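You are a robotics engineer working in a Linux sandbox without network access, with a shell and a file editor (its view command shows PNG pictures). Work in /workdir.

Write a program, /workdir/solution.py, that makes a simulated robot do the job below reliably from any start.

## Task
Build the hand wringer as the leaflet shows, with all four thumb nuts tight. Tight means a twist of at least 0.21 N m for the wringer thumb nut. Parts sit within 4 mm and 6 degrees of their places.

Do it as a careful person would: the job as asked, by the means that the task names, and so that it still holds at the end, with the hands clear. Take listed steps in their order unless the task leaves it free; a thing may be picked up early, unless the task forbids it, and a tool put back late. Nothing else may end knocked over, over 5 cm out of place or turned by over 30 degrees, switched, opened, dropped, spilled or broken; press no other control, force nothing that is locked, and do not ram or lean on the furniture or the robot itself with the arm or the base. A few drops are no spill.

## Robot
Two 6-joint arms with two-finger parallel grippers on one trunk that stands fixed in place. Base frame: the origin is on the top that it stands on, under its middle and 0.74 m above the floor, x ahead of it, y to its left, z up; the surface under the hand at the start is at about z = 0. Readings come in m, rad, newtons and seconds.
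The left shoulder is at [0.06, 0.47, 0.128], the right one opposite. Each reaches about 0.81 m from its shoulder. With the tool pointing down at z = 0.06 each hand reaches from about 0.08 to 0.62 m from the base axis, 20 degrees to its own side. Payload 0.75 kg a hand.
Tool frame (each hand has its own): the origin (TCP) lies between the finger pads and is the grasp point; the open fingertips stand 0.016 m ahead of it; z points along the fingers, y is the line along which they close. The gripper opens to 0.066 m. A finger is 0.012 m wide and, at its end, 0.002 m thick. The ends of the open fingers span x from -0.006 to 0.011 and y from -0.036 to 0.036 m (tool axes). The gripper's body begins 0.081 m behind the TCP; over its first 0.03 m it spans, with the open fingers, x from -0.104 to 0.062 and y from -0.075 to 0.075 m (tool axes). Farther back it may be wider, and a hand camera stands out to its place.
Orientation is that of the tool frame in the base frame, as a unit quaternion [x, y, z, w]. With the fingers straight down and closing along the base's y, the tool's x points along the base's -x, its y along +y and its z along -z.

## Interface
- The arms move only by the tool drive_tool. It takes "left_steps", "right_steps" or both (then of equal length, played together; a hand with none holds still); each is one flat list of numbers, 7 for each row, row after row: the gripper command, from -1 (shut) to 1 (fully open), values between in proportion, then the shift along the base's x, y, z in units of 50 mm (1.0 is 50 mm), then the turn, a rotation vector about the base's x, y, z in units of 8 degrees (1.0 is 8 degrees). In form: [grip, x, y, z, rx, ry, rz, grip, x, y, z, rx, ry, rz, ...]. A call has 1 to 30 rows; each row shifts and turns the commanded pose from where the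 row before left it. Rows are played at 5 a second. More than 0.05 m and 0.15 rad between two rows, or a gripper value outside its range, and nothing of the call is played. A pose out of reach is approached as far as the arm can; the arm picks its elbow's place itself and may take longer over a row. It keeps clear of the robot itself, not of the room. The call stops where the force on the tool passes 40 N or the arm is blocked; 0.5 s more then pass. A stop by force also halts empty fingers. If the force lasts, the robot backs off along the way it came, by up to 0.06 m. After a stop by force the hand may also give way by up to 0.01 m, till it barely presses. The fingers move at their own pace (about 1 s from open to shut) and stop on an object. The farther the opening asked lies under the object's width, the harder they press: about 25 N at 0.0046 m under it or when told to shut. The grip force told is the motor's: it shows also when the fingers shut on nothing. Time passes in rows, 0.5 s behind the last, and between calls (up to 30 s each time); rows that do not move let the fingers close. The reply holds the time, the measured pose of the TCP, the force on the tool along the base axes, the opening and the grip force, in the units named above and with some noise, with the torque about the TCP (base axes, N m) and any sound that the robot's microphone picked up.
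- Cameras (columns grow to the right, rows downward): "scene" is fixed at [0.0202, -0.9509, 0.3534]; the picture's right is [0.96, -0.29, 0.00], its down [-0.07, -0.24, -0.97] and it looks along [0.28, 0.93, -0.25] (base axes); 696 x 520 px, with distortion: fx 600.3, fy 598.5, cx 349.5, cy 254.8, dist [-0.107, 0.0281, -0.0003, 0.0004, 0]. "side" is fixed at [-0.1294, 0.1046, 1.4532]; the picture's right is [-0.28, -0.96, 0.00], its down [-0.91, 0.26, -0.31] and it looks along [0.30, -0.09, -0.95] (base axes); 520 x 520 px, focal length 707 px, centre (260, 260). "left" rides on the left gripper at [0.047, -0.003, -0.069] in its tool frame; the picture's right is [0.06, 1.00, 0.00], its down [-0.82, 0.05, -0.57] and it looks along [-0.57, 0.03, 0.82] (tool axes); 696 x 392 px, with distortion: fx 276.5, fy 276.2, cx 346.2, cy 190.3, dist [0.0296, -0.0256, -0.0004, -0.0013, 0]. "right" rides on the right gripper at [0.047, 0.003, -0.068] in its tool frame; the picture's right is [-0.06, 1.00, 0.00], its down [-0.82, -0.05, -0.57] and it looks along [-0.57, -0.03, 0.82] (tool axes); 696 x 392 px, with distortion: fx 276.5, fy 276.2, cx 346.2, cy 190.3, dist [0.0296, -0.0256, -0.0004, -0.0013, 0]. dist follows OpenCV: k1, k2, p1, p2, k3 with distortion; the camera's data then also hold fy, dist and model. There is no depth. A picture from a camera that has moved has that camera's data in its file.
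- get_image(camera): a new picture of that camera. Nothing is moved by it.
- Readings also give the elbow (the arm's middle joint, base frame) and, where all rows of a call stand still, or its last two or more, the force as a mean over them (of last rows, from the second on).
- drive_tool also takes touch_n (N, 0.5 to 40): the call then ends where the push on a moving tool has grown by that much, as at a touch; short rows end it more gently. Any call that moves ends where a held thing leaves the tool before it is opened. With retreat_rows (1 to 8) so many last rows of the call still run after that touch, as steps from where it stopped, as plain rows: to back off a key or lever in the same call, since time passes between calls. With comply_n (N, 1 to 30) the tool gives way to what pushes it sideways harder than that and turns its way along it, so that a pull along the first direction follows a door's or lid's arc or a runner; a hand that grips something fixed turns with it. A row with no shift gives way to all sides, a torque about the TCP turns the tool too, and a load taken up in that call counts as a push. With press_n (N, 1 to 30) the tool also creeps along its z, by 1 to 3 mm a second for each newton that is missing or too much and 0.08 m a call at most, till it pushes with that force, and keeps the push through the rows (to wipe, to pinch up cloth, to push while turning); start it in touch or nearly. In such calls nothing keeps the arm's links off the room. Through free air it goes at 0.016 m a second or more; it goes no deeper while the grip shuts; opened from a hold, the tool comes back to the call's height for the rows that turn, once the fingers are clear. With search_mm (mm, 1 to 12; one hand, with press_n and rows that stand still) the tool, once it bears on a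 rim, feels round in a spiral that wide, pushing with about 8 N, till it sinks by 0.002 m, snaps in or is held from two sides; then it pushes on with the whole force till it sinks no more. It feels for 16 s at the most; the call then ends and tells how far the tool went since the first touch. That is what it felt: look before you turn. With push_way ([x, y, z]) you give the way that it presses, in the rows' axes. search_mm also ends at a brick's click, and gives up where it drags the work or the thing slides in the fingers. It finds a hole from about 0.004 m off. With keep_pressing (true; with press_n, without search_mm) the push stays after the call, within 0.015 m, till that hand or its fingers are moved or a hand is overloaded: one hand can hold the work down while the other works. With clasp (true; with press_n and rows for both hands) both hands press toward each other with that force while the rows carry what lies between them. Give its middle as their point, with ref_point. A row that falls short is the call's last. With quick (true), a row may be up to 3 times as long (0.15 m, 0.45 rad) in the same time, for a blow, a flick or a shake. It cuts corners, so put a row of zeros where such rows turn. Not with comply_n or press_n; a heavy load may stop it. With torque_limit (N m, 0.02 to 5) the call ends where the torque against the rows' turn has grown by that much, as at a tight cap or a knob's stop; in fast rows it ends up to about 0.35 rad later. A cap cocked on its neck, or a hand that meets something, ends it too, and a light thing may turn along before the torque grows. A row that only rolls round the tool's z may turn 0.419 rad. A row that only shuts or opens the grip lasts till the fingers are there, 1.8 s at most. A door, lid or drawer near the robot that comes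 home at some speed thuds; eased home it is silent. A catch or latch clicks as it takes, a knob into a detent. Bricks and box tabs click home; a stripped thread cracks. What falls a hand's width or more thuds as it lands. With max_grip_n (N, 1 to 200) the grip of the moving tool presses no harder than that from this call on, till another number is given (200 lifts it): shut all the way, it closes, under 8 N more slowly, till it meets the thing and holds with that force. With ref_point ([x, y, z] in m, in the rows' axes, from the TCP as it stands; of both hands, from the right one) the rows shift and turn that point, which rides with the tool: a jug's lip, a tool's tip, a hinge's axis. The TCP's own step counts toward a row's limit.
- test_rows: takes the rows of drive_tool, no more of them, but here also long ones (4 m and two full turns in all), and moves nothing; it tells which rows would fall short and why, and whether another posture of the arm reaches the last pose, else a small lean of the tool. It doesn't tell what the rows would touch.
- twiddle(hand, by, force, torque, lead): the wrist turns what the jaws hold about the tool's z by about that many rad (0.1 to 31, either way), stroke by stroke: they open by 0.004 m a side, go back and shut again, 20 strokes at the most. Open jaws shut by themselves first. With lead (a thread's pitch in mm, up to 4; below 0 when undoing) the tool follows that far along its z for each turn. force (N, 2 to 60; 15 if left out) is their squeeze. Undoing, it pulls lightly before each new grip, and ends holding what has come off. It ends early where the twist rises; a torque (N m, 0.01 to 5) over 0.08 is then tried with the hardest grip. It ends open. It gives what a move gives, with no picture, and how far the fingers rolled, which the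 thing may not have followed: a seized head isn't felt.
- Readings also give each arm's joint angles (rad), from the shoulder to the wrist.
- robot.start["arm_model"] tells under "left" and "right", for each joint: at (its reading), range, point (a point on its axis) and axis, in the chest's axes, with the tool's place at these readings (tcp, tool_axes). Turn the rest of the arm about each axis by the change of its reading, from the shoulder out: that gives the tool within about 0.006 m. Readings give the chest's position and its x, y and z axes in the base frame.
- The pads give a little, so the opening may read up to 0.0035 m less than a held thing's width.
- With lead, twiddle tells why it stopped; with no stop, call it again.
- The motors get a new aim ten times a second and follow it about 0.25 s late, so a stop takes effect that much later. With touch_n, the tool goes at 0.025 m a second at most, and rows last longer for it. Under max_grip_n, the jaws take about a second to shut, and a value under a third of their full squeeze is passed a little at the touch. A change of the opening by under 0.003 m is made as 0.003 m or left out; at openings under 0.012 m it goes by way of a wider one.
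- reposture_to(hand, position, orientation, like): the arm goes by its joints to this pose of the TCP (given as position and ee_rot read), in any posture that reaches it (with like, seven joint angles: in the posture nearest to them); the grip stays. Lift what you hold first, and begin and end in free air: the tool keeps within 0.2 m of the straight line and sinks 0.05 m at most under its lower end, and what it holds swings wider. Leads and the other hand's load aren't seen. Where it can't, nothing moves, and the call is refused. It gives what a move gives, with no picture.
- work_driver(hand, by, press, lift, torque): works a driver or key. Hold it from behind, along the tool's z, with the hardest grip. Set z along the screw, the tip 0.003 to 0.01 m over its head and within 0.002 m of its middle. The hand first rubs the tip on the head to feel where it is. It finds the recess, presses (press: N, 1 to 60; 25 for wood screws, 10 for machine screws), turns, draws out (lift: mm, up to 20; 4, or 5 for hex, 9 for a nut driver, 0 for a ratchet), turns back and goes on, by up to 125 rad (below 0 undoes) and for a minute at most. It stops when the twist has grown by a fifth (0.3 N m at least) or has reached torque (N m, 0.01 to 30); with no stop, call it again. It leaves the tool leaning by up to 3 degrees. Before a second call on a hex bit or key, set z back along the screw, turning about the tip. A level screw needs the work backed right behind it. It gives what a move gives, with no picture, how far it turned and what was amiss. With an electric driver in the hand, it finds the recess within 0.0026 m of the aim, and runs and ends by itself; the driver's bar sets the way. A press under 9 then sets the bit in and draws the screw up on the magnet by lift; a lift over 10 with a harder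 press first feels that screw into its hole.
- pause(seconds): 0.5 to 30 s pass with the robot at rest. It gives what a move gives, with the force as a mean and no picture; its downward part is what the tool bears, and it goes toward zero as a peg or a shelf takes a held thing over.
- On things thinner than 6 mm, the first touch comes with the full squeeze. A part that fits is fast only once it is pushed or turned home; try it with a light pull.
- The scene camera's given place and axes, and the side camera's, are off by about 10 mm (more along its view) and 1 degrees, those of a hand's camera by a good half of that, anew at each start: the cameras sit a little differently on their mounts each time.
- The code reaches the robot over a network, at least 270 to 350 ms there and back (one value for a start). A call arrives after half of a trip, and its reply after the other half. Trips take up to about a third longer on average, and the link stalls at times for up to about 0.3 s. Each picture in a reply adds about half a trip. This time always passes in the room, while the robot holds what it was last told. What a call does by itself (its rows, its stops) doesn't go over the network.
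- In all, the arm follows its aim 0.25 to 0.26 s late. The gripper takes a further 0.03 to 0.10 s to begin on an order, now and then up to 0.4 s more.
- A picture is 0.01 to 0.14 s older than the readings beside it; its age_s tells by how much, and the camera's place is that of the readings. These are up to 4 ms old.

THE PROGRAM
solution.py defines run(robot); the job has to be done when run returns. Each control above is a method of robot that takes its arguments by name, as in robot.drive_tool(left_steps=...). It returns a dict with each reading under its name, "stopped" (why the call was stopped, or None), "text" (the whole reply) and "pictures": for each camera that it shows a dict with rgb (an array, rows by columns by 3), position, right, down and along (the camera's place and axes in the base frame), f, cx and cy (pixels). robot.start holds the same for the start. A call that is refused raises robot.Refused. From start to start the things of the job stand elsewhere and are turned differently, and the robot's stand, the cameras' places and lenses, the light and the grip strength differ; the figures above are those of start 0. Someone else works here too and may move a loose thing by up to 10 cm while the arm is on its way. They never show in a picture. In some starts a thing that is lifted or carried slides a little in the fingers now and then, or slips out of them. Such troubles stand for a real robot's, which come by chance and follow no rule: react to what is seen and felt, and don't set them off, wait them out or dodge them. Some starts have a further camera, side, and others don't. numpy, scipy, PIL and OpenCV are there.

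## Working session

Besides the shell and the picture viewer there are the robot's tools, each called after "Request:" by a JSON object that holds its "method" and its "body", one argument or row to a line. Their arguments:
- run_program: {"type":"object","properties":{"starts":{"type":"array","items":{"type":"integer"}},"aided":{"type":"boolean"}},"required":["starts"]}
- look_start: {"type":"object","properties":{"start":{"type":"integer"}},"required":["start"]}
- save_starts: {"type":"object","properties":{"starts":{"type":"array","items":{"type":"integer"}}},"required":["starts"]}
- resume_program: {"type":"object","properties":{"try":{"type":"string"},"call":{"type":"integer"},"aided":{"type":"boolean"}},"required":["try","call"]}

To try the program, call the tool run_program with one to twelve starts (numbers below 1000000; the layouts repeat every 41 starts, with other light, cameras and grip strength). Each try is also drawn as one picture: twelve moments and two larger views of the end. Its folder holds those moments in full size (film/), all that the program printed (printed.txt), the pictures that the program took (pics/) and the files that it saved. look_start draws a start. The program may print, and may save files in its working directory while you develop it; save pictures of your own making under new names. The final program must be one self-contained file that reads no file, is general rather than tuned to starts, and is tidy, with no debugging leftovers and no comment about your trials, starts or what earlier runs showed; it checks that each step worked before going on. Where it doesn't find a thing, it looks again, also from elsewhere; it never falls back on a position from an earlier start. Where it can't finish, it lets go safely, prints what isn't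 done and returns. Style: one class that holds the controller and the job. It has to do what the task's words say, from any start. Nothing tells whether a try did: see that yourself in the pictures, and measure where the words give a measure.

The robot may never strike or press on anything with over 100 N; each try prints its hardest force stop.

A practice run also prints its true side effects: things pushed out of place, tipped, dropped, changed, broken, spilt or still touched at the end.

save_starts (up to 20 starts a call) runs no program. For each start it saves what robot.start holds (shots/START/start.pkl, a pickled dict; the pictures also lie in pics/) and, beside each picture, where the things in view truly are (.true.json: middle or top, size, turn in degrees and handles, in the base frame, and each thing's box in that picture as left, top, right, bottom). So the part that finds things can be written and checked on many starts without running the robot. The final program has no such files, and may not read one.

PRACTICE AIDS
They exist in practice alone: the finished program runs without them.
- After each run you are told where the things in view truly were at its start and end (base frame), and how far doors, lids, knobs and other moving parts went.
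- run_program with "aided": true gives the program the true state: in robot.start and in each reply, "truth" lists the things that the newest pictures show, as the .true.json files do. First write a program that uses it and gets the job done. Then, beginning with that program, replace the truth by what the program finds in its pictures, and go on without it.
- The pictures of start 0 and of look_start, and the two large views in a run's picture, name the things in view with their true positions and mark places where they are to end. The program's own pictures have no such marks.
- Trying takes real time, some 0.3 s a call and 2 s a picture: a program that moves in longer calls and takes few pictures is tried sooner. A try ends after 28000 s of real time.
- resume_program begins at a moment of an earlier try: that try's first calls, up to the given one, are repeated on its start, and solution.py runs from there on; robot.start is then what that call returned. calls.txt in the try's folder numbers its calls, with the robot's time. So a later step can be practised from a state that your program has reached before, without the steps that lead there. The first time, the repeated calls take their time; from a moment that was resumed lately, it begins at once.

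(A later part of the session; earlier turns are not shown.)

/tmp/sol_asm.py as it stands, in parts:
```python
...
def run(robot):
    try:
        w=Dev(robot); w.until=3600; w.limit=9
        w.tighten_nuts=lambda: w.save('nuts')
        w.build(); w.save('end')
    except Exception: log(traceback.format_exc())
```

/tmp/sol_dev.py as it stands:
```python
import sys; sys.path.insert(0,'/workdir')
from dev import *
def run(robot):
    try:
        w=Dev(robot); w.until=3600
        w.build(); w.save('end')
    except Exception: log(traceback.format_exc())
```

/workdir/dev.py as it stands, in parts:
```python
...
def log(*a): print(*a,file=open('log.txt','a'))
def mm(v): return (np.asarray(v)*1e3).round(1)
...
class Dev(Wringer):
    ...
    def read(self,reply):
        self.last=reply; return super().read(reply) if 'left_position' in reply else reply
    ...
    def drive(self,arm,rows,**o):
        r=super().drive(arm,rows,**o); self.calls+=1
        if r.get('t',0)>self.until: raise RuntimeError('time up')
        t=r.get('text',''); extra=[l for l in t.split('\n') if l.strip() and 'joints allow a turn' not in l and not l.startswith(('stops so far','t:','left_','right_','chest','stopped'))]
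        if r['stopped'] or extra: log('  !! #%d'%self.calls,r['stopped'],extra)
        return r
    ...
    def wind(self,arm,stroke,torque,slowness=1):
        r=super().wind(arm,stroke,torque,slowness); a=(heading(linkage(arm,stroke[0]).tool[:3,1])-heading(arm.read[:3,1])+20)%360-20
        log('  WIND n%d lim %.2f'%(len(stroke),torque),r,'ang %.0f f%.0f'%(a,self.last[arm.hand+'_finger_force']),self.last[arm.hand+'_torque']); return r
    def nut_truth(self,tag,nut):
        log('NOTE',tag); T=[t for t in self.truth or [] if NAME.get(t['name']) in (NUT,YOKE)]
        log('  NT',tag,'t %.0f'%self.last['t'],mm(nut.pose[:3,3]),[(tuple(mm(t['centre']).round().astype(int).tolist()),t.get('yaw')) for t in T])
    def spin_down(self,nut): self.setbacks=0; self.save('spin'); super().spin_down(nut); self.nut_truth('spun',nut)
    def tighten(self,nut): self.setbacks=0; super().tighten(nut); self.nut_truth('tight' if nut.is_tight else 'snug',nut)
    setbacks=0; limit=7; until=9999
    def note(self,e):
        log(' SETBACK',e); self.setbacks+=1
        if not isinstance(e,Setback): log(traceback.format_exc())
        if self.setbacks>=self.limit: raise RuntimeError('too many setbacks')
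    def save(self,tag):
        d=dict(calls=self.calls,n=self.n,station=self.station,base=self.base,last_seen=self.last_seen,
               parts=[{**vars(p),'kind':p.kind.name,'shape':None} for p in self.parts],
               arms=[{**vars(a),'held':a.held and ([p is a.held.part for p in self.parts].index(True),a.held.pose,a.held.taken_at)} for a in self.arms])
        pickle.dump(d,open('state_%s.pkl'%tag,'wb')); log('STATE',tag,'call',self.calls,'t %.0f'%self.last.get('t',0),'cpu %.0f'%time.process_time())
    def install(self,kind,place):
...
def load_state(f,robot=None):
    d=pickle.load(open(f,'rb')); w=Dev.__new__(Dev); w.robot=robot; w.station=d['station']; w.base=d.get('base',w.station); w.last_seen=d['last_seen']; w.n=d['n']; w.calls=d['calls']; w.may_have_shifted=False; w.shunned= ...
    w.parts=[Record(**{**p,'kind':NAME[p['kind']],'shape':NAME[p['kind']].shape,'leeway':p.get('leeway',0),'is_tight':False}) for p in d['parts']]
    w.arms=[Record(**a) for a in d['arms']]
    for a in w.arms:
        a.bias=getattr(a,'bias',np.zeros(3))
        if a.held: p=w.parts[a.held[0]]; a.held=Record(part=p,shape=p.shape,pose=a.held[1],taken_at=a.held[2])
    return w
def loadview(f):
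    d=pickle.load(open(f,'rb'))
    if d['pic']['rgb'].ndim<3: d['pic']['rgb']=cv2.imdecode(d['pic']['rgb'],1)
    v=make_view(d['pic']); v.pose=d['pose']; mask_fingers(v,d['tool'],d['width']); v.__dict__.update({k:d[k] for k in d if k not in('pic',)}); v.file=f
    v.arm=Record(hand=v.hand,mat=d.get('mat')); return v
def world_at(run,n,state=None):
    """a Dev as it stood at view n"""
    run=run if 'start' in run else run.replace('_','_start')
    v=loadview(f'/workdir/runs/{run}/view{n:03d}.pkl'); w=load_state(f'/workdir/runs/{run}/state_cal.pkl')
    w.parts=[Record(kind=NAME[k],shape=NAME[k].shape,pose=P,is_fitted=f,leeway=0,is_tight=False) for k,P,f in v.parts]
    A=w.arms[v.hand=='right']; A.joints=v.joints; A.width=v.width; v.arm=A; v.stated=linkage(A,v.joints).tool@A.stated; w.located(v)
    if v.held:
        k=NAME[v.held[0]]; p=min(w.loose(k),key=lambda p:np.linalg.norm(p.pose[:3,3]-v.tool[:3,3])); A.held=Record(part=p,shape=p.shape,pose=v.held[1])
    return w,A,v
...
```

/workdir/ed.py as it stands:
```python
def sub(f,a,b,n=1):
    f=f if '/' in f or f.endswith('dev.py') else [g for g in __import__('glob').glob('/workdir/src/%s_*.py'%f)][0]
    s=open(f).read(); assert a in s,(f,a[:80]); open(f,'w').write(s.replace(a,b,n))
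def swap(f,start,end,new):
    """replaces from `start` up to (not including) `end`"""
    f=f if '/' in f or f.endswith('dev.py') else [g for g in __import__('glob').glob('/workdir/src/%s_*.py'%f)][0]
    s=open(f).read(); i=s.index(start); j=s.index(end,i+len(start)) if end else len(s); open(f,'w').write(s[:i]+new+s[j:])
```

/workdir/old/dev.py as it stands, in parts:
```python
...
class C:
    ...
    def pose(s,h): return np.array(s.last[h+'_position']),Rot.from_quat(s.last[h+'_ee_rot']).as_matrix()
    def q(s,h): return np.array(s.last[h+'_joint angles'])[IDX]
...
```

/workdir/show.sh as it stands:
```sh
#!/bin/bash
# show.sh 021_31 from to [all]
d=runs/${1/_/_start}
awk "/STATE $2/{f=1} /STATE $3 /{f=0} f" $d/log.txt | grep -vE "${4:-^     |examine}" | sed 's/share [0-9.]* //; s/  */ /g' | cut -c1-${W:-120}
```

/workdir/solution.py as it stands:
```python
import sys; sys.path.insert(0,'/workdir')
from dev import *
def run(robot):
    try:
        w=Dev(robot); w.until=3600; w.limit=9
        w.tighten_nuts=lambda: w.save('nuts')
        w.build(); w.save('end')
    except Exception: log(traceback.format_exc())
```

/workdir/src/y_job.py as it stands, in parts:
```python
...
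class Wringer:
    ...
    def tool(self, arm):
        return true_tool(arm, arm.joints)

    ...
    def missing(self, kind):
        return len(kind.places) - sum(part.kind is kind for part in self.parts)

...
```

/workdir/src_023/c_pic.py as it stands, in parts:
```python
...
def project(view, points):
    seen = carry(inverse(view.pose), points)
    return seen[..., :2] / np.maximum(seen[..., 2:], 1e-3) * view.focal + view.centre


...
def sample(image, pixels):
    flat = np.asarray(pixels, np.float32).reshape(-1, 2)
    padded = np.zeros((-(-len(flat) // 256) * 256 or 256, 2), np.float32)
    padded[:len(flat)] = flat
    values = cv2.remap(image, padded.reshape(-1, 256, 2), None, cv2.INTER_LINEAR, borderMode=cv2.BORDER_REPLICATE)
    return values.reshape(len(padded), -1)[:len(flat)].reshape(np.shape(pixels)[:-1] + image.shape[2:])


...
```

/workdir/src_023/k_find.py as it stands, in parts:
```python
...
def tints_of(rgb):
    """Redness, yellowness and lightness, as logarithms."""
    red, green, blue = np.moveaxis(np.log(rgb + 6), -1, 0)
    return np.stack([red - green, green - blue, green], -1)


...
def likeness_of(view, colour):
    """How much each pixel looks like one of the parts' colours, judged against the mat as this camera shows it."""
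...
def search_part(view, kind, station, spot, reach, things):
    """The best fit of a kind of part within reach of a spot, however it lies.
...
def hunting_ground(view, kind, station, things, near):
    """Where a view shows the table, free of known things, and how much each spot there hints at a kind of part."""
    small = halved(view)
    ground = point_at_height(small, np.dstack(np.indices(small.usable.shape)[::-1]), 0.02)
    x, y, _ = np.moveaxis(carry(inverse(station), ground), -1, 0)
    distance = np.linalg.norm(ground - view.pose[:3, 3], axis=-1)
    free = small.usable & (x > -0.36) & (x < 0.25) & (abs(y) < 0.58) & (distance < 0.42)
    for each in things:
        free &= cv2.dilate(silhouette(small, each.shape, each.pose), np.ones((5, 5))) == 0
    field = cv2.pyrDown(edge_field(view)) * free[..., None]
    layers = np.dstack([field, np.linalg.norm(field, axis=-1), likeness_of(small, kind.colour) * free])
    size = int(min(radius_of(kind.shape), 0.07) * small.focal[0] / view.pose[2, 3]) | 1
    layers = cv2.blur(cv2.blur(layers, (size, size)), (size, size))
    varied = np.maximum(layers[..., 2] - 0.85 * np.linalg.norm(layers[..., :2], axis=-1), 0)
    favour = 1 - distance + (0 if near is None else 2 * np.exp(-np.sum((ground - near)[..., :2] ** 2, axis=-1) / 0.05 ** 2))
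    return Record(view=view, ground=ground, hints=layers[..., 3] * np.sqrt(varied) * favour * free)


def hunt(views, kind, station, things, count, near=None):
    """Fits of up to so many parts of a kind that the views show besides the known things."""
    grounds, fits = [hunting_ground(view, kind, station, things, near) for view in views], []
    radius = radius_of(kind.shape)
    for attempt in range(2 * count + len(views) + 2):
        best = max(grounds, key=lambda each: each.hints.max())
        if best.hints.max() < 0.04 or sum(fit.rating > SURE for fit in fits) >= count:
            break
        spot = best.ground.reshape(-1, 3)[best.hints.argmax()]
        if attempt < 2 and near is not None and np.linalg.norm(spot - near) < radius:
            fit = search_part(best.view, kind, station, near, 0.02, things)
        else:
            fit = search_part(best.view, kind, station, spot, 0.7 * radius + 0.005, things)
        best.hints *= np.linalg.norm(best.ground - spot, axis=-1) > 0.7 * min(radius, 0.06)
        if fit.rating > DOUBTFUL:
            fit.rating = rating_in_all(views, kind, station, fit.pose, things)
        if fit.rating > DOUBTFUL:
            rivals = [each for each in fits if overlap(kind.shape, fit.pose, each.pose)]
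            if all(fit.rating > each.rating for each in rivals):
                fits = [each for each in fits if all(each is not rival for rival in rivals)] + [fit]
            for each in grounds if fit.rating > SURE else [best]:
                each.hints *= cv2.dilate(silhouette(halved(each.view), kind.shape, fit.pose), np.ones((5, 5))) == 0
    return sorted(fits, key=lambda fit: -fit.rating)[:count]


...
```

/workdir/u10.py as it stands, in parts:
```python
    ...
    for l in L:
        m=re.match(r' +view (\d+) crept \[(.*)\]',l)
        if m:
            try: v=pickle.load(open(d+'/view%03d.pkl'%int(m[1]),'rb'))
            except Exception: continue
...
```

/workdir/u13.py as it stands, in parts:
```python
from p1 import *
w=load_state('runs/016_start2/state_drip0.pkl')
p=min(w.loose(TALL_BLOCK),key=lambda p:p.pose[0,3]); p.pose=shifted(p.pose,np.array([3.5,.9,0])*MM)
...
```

```bash
cd /workdir && ./show.sh 024_53 cal tall0 'err|view|crept|File|~~|return|Trace|open' | cut -c1-120 | head -50
```

```text
STATE cal call 24 t 46 cpu 26
 found drive roller [327.6 294.9 50.5] up [ 0. -0. 1.]
 found pressure roller [247.2 293.8 50.4] up [-0. 0. 1.]
 found yoke [493.9 346. 18.8] up [ 0. -0. 1.]
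 found drip pan [228.4 -2.3 19.5] up [-0. -0. 1.]
 found rubber buffer [338.9 -4.1 18.8] up [-0. -0. 1.]
 found thumb nut [ 282.6 -133. 17.2] up [ 0.04 -0.08 1. ]
 found rubber buffer [ 493.2 -408.1 18.7] up [ 0. -0. 1.]
 found rubber buffer [ 374.2 -214.7 18.7] up [ 0. -0. 1.]
 found rubber buffer [ 539.7 -321.5 8.8] up [ 1. 0. -0.]
 found thumb nut [ 333.1 -131.2 16.4] up [-0. -0. 1.]
 found thumb nut [ 186.7 -370.1 11.4] up [0.66 0.01 0.75]
 found thumb nut [ 368.9 -390. 16.5] up [-0. -0. 1.]
 found short bearing block [ 440.4 -393.3 18.7] up [-0. -0. 1.]
 found short bearing block [ 265.8 -378.5 18.7] up [-0. -0. 1.]
 found tall bearing block [ 180.5 -188.9 26.7] up [-0.14 -0.16 0.98]
STATE drip0 call 129 t 356 cpu 114
 plan drip pan left cost 1.91 [228.1 -2.9 18.6] up [-0. 0. 1.] lean 8 w3 cpu 2.2
 examine v60 drip pan True 0.61 [-0.1 1.9 0.3] [ 0. -0.1 -0.1]
 confirm v61 drip pan True 0.42 [0. 0. 0.] [0. 0. 0.]
 grip v62l 0.40 [-0. 0.3 1.4] [ 0.2 0.2 -0.2] T[-3.7 -3.9 -0.2] t0
 grip v63l 0.39 [0. 0.1 0.1] [ 0.1 -0.1 0. ] T[-4.3 -4.7 -0.6] t0
 aim v63 [0.7 0.4 0. ] [-0.1 0.2 0. ] lean 8 off [-50.4 -15.9 20.6]
 entry [1.7 1.5 1.8] [-0.2 -0.2 0.3]
 grip v64l 0.49 [-0.1 -0.4 -2.8] [ 0.5 -0.1 -0.2] T[-3.8 -7.6 -2.5] t0
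 grip v65l 0.41 [-0. -0. -0.1] [ 0.1 0. -0.1] T[-3.9 -7. -3.1] t0
 lowered True [-0.2 -1.1 3.5] [-0.2 0.2 0. ]
 inplace v66 True 0.58 [-0.3 -1.1 1.7] [ 0.6 -1.4 -0. ] T[-2.7 -7.8 -0.1] t0
STATE drive0 call 266 t 706 cpu 193
 plan drive roller left cost 1.35 [326.3 294.1 50.1] up [-0. -0. 1.] lean 15 w40 cpu 0.1
 examine v115 drive roller True 0.73 [0.7 1.1 0.2] [-0.8 -0. -0.4]
 confirm v116 drive roller True 0.44 [0. 0. 0.] [0. 0. 0.]
 grip v117l 0.55 [-0.9 0.3 -2.1] [-0. 2.9 -0.1] T[-0.1 -4.4 -2.1] t11
 grip v118l 0.53 [0. 0.1 0. ] [0. 0. 0.1] T[-3.4 -5.4 -1.2] t42
 aim v118 [-0.1 1. -0.4] [-0. -0.2 -0. ] lean 34 off [ 25.6 -15.4 13. ]
 entry [-1.5 1.3 -2.9] [0.3 0.2 0. ]
 grip v119l 0.61 [-0.8 -0.2 -0. ] [-0.1 2.2 -0.2] T[-4. -4.7 -0.6] t43
 lowered False [ 0.6 -3.1 5.1] [ 1.4 -0.5 1.3]
 grip v120l 0.61 [0. 0.2 0.6] [ 0.2 -1. 0.6] T[-4.3 -5.5 -0.1] t42
 aim v120 [-0.1 1. -0.3] [ 0. -0.2 -0. ] lean 35 off [ 47.2 -17.2 2.1]
 entry [-0.3 -1.2 -1. ] [-0.2 0.1 -0.2]
 grip v121l 0.75 [ 0. 0.1 -0.7] [0. 1.2 0.2] T[-3.1 -4.7 -1. ] t43
 lowered True [-1.1 -1.1 1.2] [ 0.6 -0.4 0.1]
 inplace v122 True 0.73 [ 0.1 -0.1 0.2] [-0.1 -0. -0.2] T[-3.9 -6.8 -0.2] t34
```

```bash
cd /workdir && grep -nE 'found tall|STATE tall|STATE pres|examine v[0-9]+ tall' runs/024_start53/log.txt | head; cat sheet.py | head -40; cat > /tmp/n3.py <<'E'
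import sys; sys.path.insert(0,'/workdir')
from dev import *
P=np.array([.450,-.166,.029])
for n in range(12,60):
    v=loadview(f'runs/024_start53/view{n:03d}.pkl'); px=project(v,P[None])[0]
    if 0<px[0]<696 and 0<px[1]<392 and v.usable[int(px[1]),int(px[0])]: print(n,v.hand,px.round(),'d %.2f'%np.linalg.norm(v.pose[:3,3]-P),end='; ')
E
python /tmp/n3.py
```

```text
58: found tall bearing block [ 180.5 -188.9   26.7] up [-0.14 -0.16  0.98]
349:STATE tall0 call 307 t 813 cpu 195
354:  examine v123 tall bearing block True 0.78 [ 0.7 -0.1  0.7] [-0.6 -0.  -0.1]
370:  examine v126 tall bearing block True 0.93 [-0.5  0.3 -0.2] [0.1 0.1 0.2]
375:  examine v127 tall bearing block True 0.87 [1.2 0.4 0.3] [0.  0.  0.1]
406:STATE tall1 call 346 t 903 cpu 202
418:  examine v137 tall bearing block False 0.08 [0. 0. 0.] [0. 0. 0.]
429: found tall bearing block [ 450.7 -166.8   29.3] up [-0. -0.  1.]
433:  examine v142 tall bearing block True 0.90 [ 0.1 -0.8 -0. ] [-0.   0.  -0.1]
468:STATE pressure0 call 395 t 1016 cpu 213
# sheet.py run first last [cols] [scale]: views with fits drawn
from dev import *
import sys
def sheet(run,ns,scale=1.0):
    F=loadall(f'runs/{run}/fits.pkl'); ims=[]
    for n in ns:
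        v=loadview(f'runs/{run}/view{n:03d}.pkl'); it=[]; txt=f'{run[4:]} v{n} {v.hand[0]}'
        for m,l,name,P in F:
            if m==n:
                S=STATION if name=='station' else NAME[name].shape
                it.append((visible_edges(v,S,P).pixels,(255,0,255) if name=='station' else (0,255,0))); txt+=' '+l
        im=draw(v,it,1.5)[:,150:-150]; im=cv2.resize(im,None,fx=scale/1.5,fy=scale/1.5,interpolation=cv2.INTER_AREA); cv2.putText(im,txt,(3,14),0,.45,(0,255,255),1); ims.append(im)
    return ims
if __name__=='__main__':
    ims=[]; scale=1.0
    for a in sys.argv[1:]:
        if a.startswith('x'): scale=float(a[1:]); continue
        run,l=a.split(':'); ns=[]
        for p in l.split(','): ns+=list(range(int(p.split('-')[0]),int(p.split('-')[-1])+1))
        ims+=sheet(run if 'start' in run else run.replace('_','_start'),ns,scale)
    cv2.imwrite('/tmp/o.png',tile(ims,min(len(ims),int(2000//ims[0].shape[1]))))
17 right [373. 274.] d 0.31; 20 right [407. 101.] d 0.30; 22 right [693. 207.] d 0.41; 23 right [601.  67.] d 0.42; 29 right [340. 357.] d 0.35; 32 right [383. 191.] d 0.29; 33 right [495.  61.] d 0.35; 35 right [575. 150.] d 0.40; 39 left [108.  53.] d 0.37; 40 right [434. 323.] d 0.36; 41 right [391. 202.] d 0.29; 43 right [522. 125.] d 0.36; 45 right [52. 99.] d 0.45; 51 left [ 16. 114.] d 0.43; 53 right [456. 291.] d 0.32; 56 right [491. 113.] d 0.34; 
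```

```bash
cd /workdir && sed -n 406,433p runs/024_start53/log.txt | grep -vE 'err|crept' | cut -c1-140; python sheet.py x1.0 024_53:17,20,32,41
```

```text
STATE tall1 call 346 t 903 cpu 202
     l open 66.0 -> w65.8 f0.1
  examine v137 tall bearing block False 0.08 [0. 0. 0.] [0. 0. 0.]
     r open 66.0 -> w66.0 f0.0
 found tall bearing block [ 450.7 -166.8   29.3] up [-0. -0.  1.]
 plan tall bearing block right cost 1.36 [ 450.7 -166.8   29.3] up [-0. -0.  1.] lean 15 w20 cpu 0.3
  examine v142 tall bearing block True 0.90 [ 0.1 -0.8 -0. ] [-0.   0.  -0.1]
```

View /tmp/o.png

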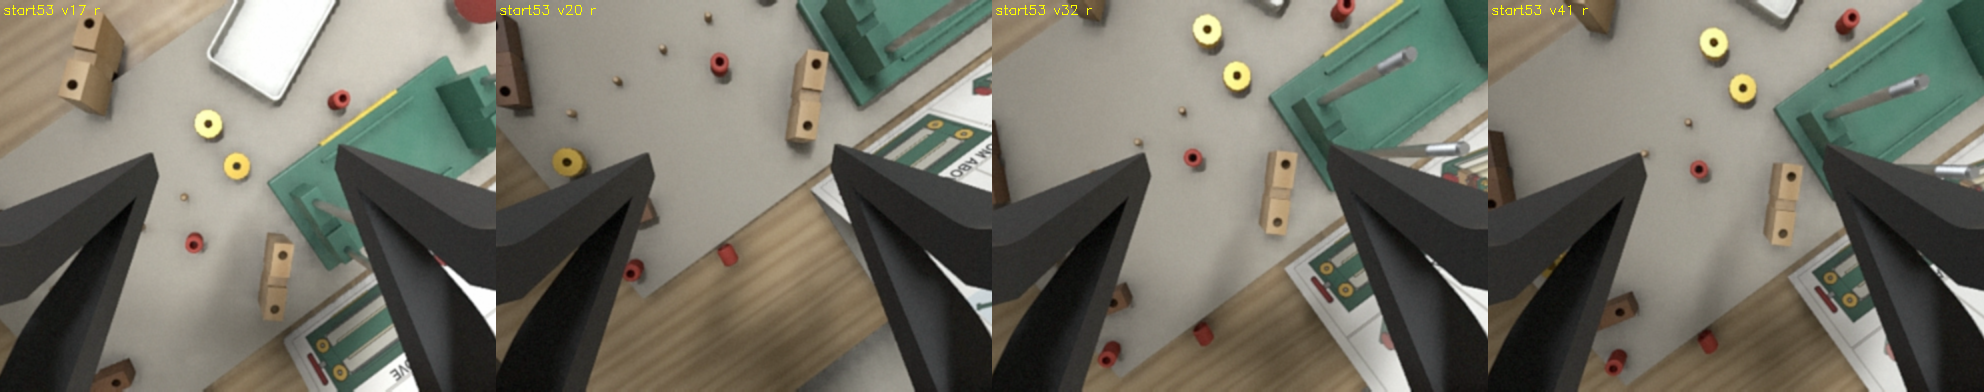

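```bash
cd /workdir && cat > /tmp/n4.py <<'E'
import sys; sys.path.insert(0,'/workdir')
from dev import *
P=np.array([.450,-.166,.029])
w,A,v=world_at('024_53',33)
def V(n):
    _,_,v=world_at('024_53',n); return v
views=[V(n) for n in (29,30,31,32,33)]
things=w.things()
print([(p.kind.name,mm(p.pose[:3,3])) for p in w.parts if 'block' in p.kind.name])
for v in views:
    g=hunting_ground(v,TALL_BLOCK,w.station,things,None); d=np.linalg.norm((g.ground-P)[...,:2],axis=-1)
    print(v.n,'max %.3f'%g.hints.max(),mm(g.ground.reshape(-1,3)[g.hints.argmax()]),'at block %.3f'%(g.hints*(d<.04)).max())
v=views[3]
f=search_part(v,TALL_BLOCK,w.station,P,.03,things); print(f.rating,f.support,f.share,mm(f.pose[:3,3]))
px=project(v,P[None]+[[.02,.02,.02],[-.02,-.02,.02],[.012,.012,.02]]); print(sample(v.rgb,px),(tints_of(sample(v.rgb,px))-v.arm.mat).round(2),{c:sample(likeness_of(v,c),px).round(2) for c in ('tan','brown','brass')})
cv2.imwrite('/tmp/o.png',np.hstack([np.uint8(255*likeness_of(v,c)) for c in ('tan','brown')]))
E
python /tmp/n4.py; rm -f log.txt fits.pkl
```

```text
[('short bearing block', array([ 440.4, -393.3,   18.7])), ('short bearing block', array([ 265.8, -378.5,   18.7])), ('tall bearing block', array([ 180.5, -188.8,   26.8]))]
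29 max 0.125 [ 472.7 -181.4   20. ] at block 0.125
30 max 0.126 [ 112.4 -211.3   20. ] at block 0.004
31 max 0.241 [ 115.7 -332.9   20. ] at block 0.096
32 max 0.207 [ 117.5 -347.6   20. ] at block 0.152
33 max 0.198 [ 467.5 -168.1   20. ] at block 0.198
0.9669464982022453 0.8324737248553292 1.0 [ 450.5 -164.5   29.4]
[[152.121 148.275 136.768]
 [137.621 132.133 121.226]
 [143.174 139.315 127.836]] [[-0.   -0.01  0.1 ]
 [ 0.01 -0.01 -0.01]
 [ 0.   -0.01  0.04]] {'tan': array([0., 0., 0.], dtype=float32), 'brown': array([0., 0., 0.], dtype=float32), 'brass': array([0., 0., 0.], dtype=float32)}
```

```bash
cd /workdir && python - <<'E'
from ed import *
sub('k','''    return Record(view=view, ground=ground, hints=layers[..., 3] * np.sqrt(varied) * favour * free)
''','''    favour *= 1 + (x > MAT.low[0] + 0.02) * (x < MAT.high[0] - 0.02) * (abs(y) < MAT.high[1] - 0.02)
    return Record(view=view, ground=ground, hints=layers[..., 3] * np.sqrt(varied) * favour * free)
''')
sub('k','''        best.hints *= np.linalg.norm(best.ground - spot, axis=-1) > 0.7 * min(radius, 0.06)
''','''        for each in grounds:
            each.hints[np.linalg.norm(each.ground - spot, axis=-1) < 0.7 * min(radius, 0.06)] *= 0 if each is best else 0.6
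''')
E
cat > /tmp/n5.py <<'E'
# replay the first survey of runs offline, with the saved views
import sys; sys.path.insert(0,'/workdir')
from dev import *
import glob,re
def go(run):
    txt=open(run+'/log.txt').read(); a=txt.index('STATE cal'); b=txt.index('STATE drip0')
    ns=[int(x) for x in re.findall(r'view (\d+)',txt[a:b])]; ex={int(x) for x in re.findall(r'examine v(\d+)',txt[a:b])}
    w=load_state(run+'/state_cal.pkl'); views=[]
    for n in ns:
        v=loadview(run+'/view%03d.pkl'%n)
        if v.tool[2,3]<.17 and n in ex: continue
        v.arm=w.arms[v.hand=='right']; views.append(v)
    views=views[:12]; t=time.process_time(); out=[]
    for k in range(4,len(views)+1,4):
        for kind in SEARCH_ORDER:
            if w.missing(kind):
                for f in hunt(views[:k][-6:],kind,w.station,w.things(),w.missing(kind),w.last_seen.get(kind.name)):
                    if f.rating>.55: w.parts.append(Record(kind=kind,shape=kind.shape,pose=f.pose,is_fitted=False))
    T=load_state(run+'/state_drip0.pkl').parts
    false=[(p.kind.name,mm(p.pose[:3,3]).round().tolist()) for p in w.parts if not any(q.kind is p.kind and np.linalg.norm((q.pose-p.pose)[:3,3])<.02 for q in T)]
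    print(run[5:],len(ns),'missing',{k.name:w.missing(k) for k in SEARCH_ORDER if w.missing(k)},'other',false,'cpu %.0f'%(time.process_time()-t),flush=True)
for r in sys.argv[1:]: go('runs/'+r.replace('_','_start'))
E
(python /tmp/n5.py 024_53 023_44 023_45 023_51 024_48 024_54 > /tmp/a1.txt &  python /tmp/n5.py 024_55 024_56 024_58 024_59 024_60 024_62 > /tmp/a2.txt; wait); cat /tmp/a1.txt /tmp/a2.txt; rm -f log.txt fits.pkl; grep -h 'STATE drip0' runs/024_start*/log.txt | tr '\n' ';'
```

```text
024_start53 48 missing {} other [('tall bearing block', [451.0, -165.0, 29.0])] cpu 14
023_start44 34 missing {} other [] cpu 25
023_start45 22 missing {'tall bearing block': 1} other [] cpu 26
023_start51 21 missing {} other [] cpu 20
024_start48 8 missing {} other [] cpu 18
024_start54 8 missing {} other [] cpu 15
024_start55 9 missing {'rubber buffer': 1, 'thumb nut': 1} other [] cpu 22
024_start56 13 missing {} other [] cpu 29
024_start58 8 missing {} other [] cpu 17
024_start59 15 missing {} other [] cpu 29
024_start60 9 missing {} other [] cpu 17
024_start62 36 missing {} other [] cpu 15
STATE drip0 call 41 t 118 cpu 48;STATE drip0 call 129 t 356 cpu 114;STATE drip0 call 42 t 115 cpu 45;STATE drip0 call 43 t 124 cpu 49;STATE drip0 call 51 t 143 cpu 55;STATE drip0 call 41 t 114 cpu 46;STATE drip0 call 41 t 114 cpu 51;STATE drip0 call 55 t 158 cpu 60;STATE drip0 call 43 t 118 cpu 44;STATE drip0 call 50 t 146 cpu 52;STATE drip0 call 101 t 280 cpu 89;STATE drip0 call 51 t 160 cpu 67;
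```

```bash
cd /workdir && cp -r src src_025 && cp /tmp/sol_dev.py solution.py && sed -i "s/'joints allow a turn' not in l and/'joints allow a turn' not in l and 'head pan' not in l and/; s/until=9999/until=9999/" dev.py && sed -i 's/w.until=3600/w.until=4200; w.limit=12/' solution.py && cat solution.py && python -c "import dev"
```

```text
import sys; sys.path.insert(0,'/workdir')
from dev import *
def run(robot):
    try:
        w=Dev(robot); w.until=4200; w.limit=12
        w.build(); w.save('end')
    except Exception: log(traceback.format_exc())
```

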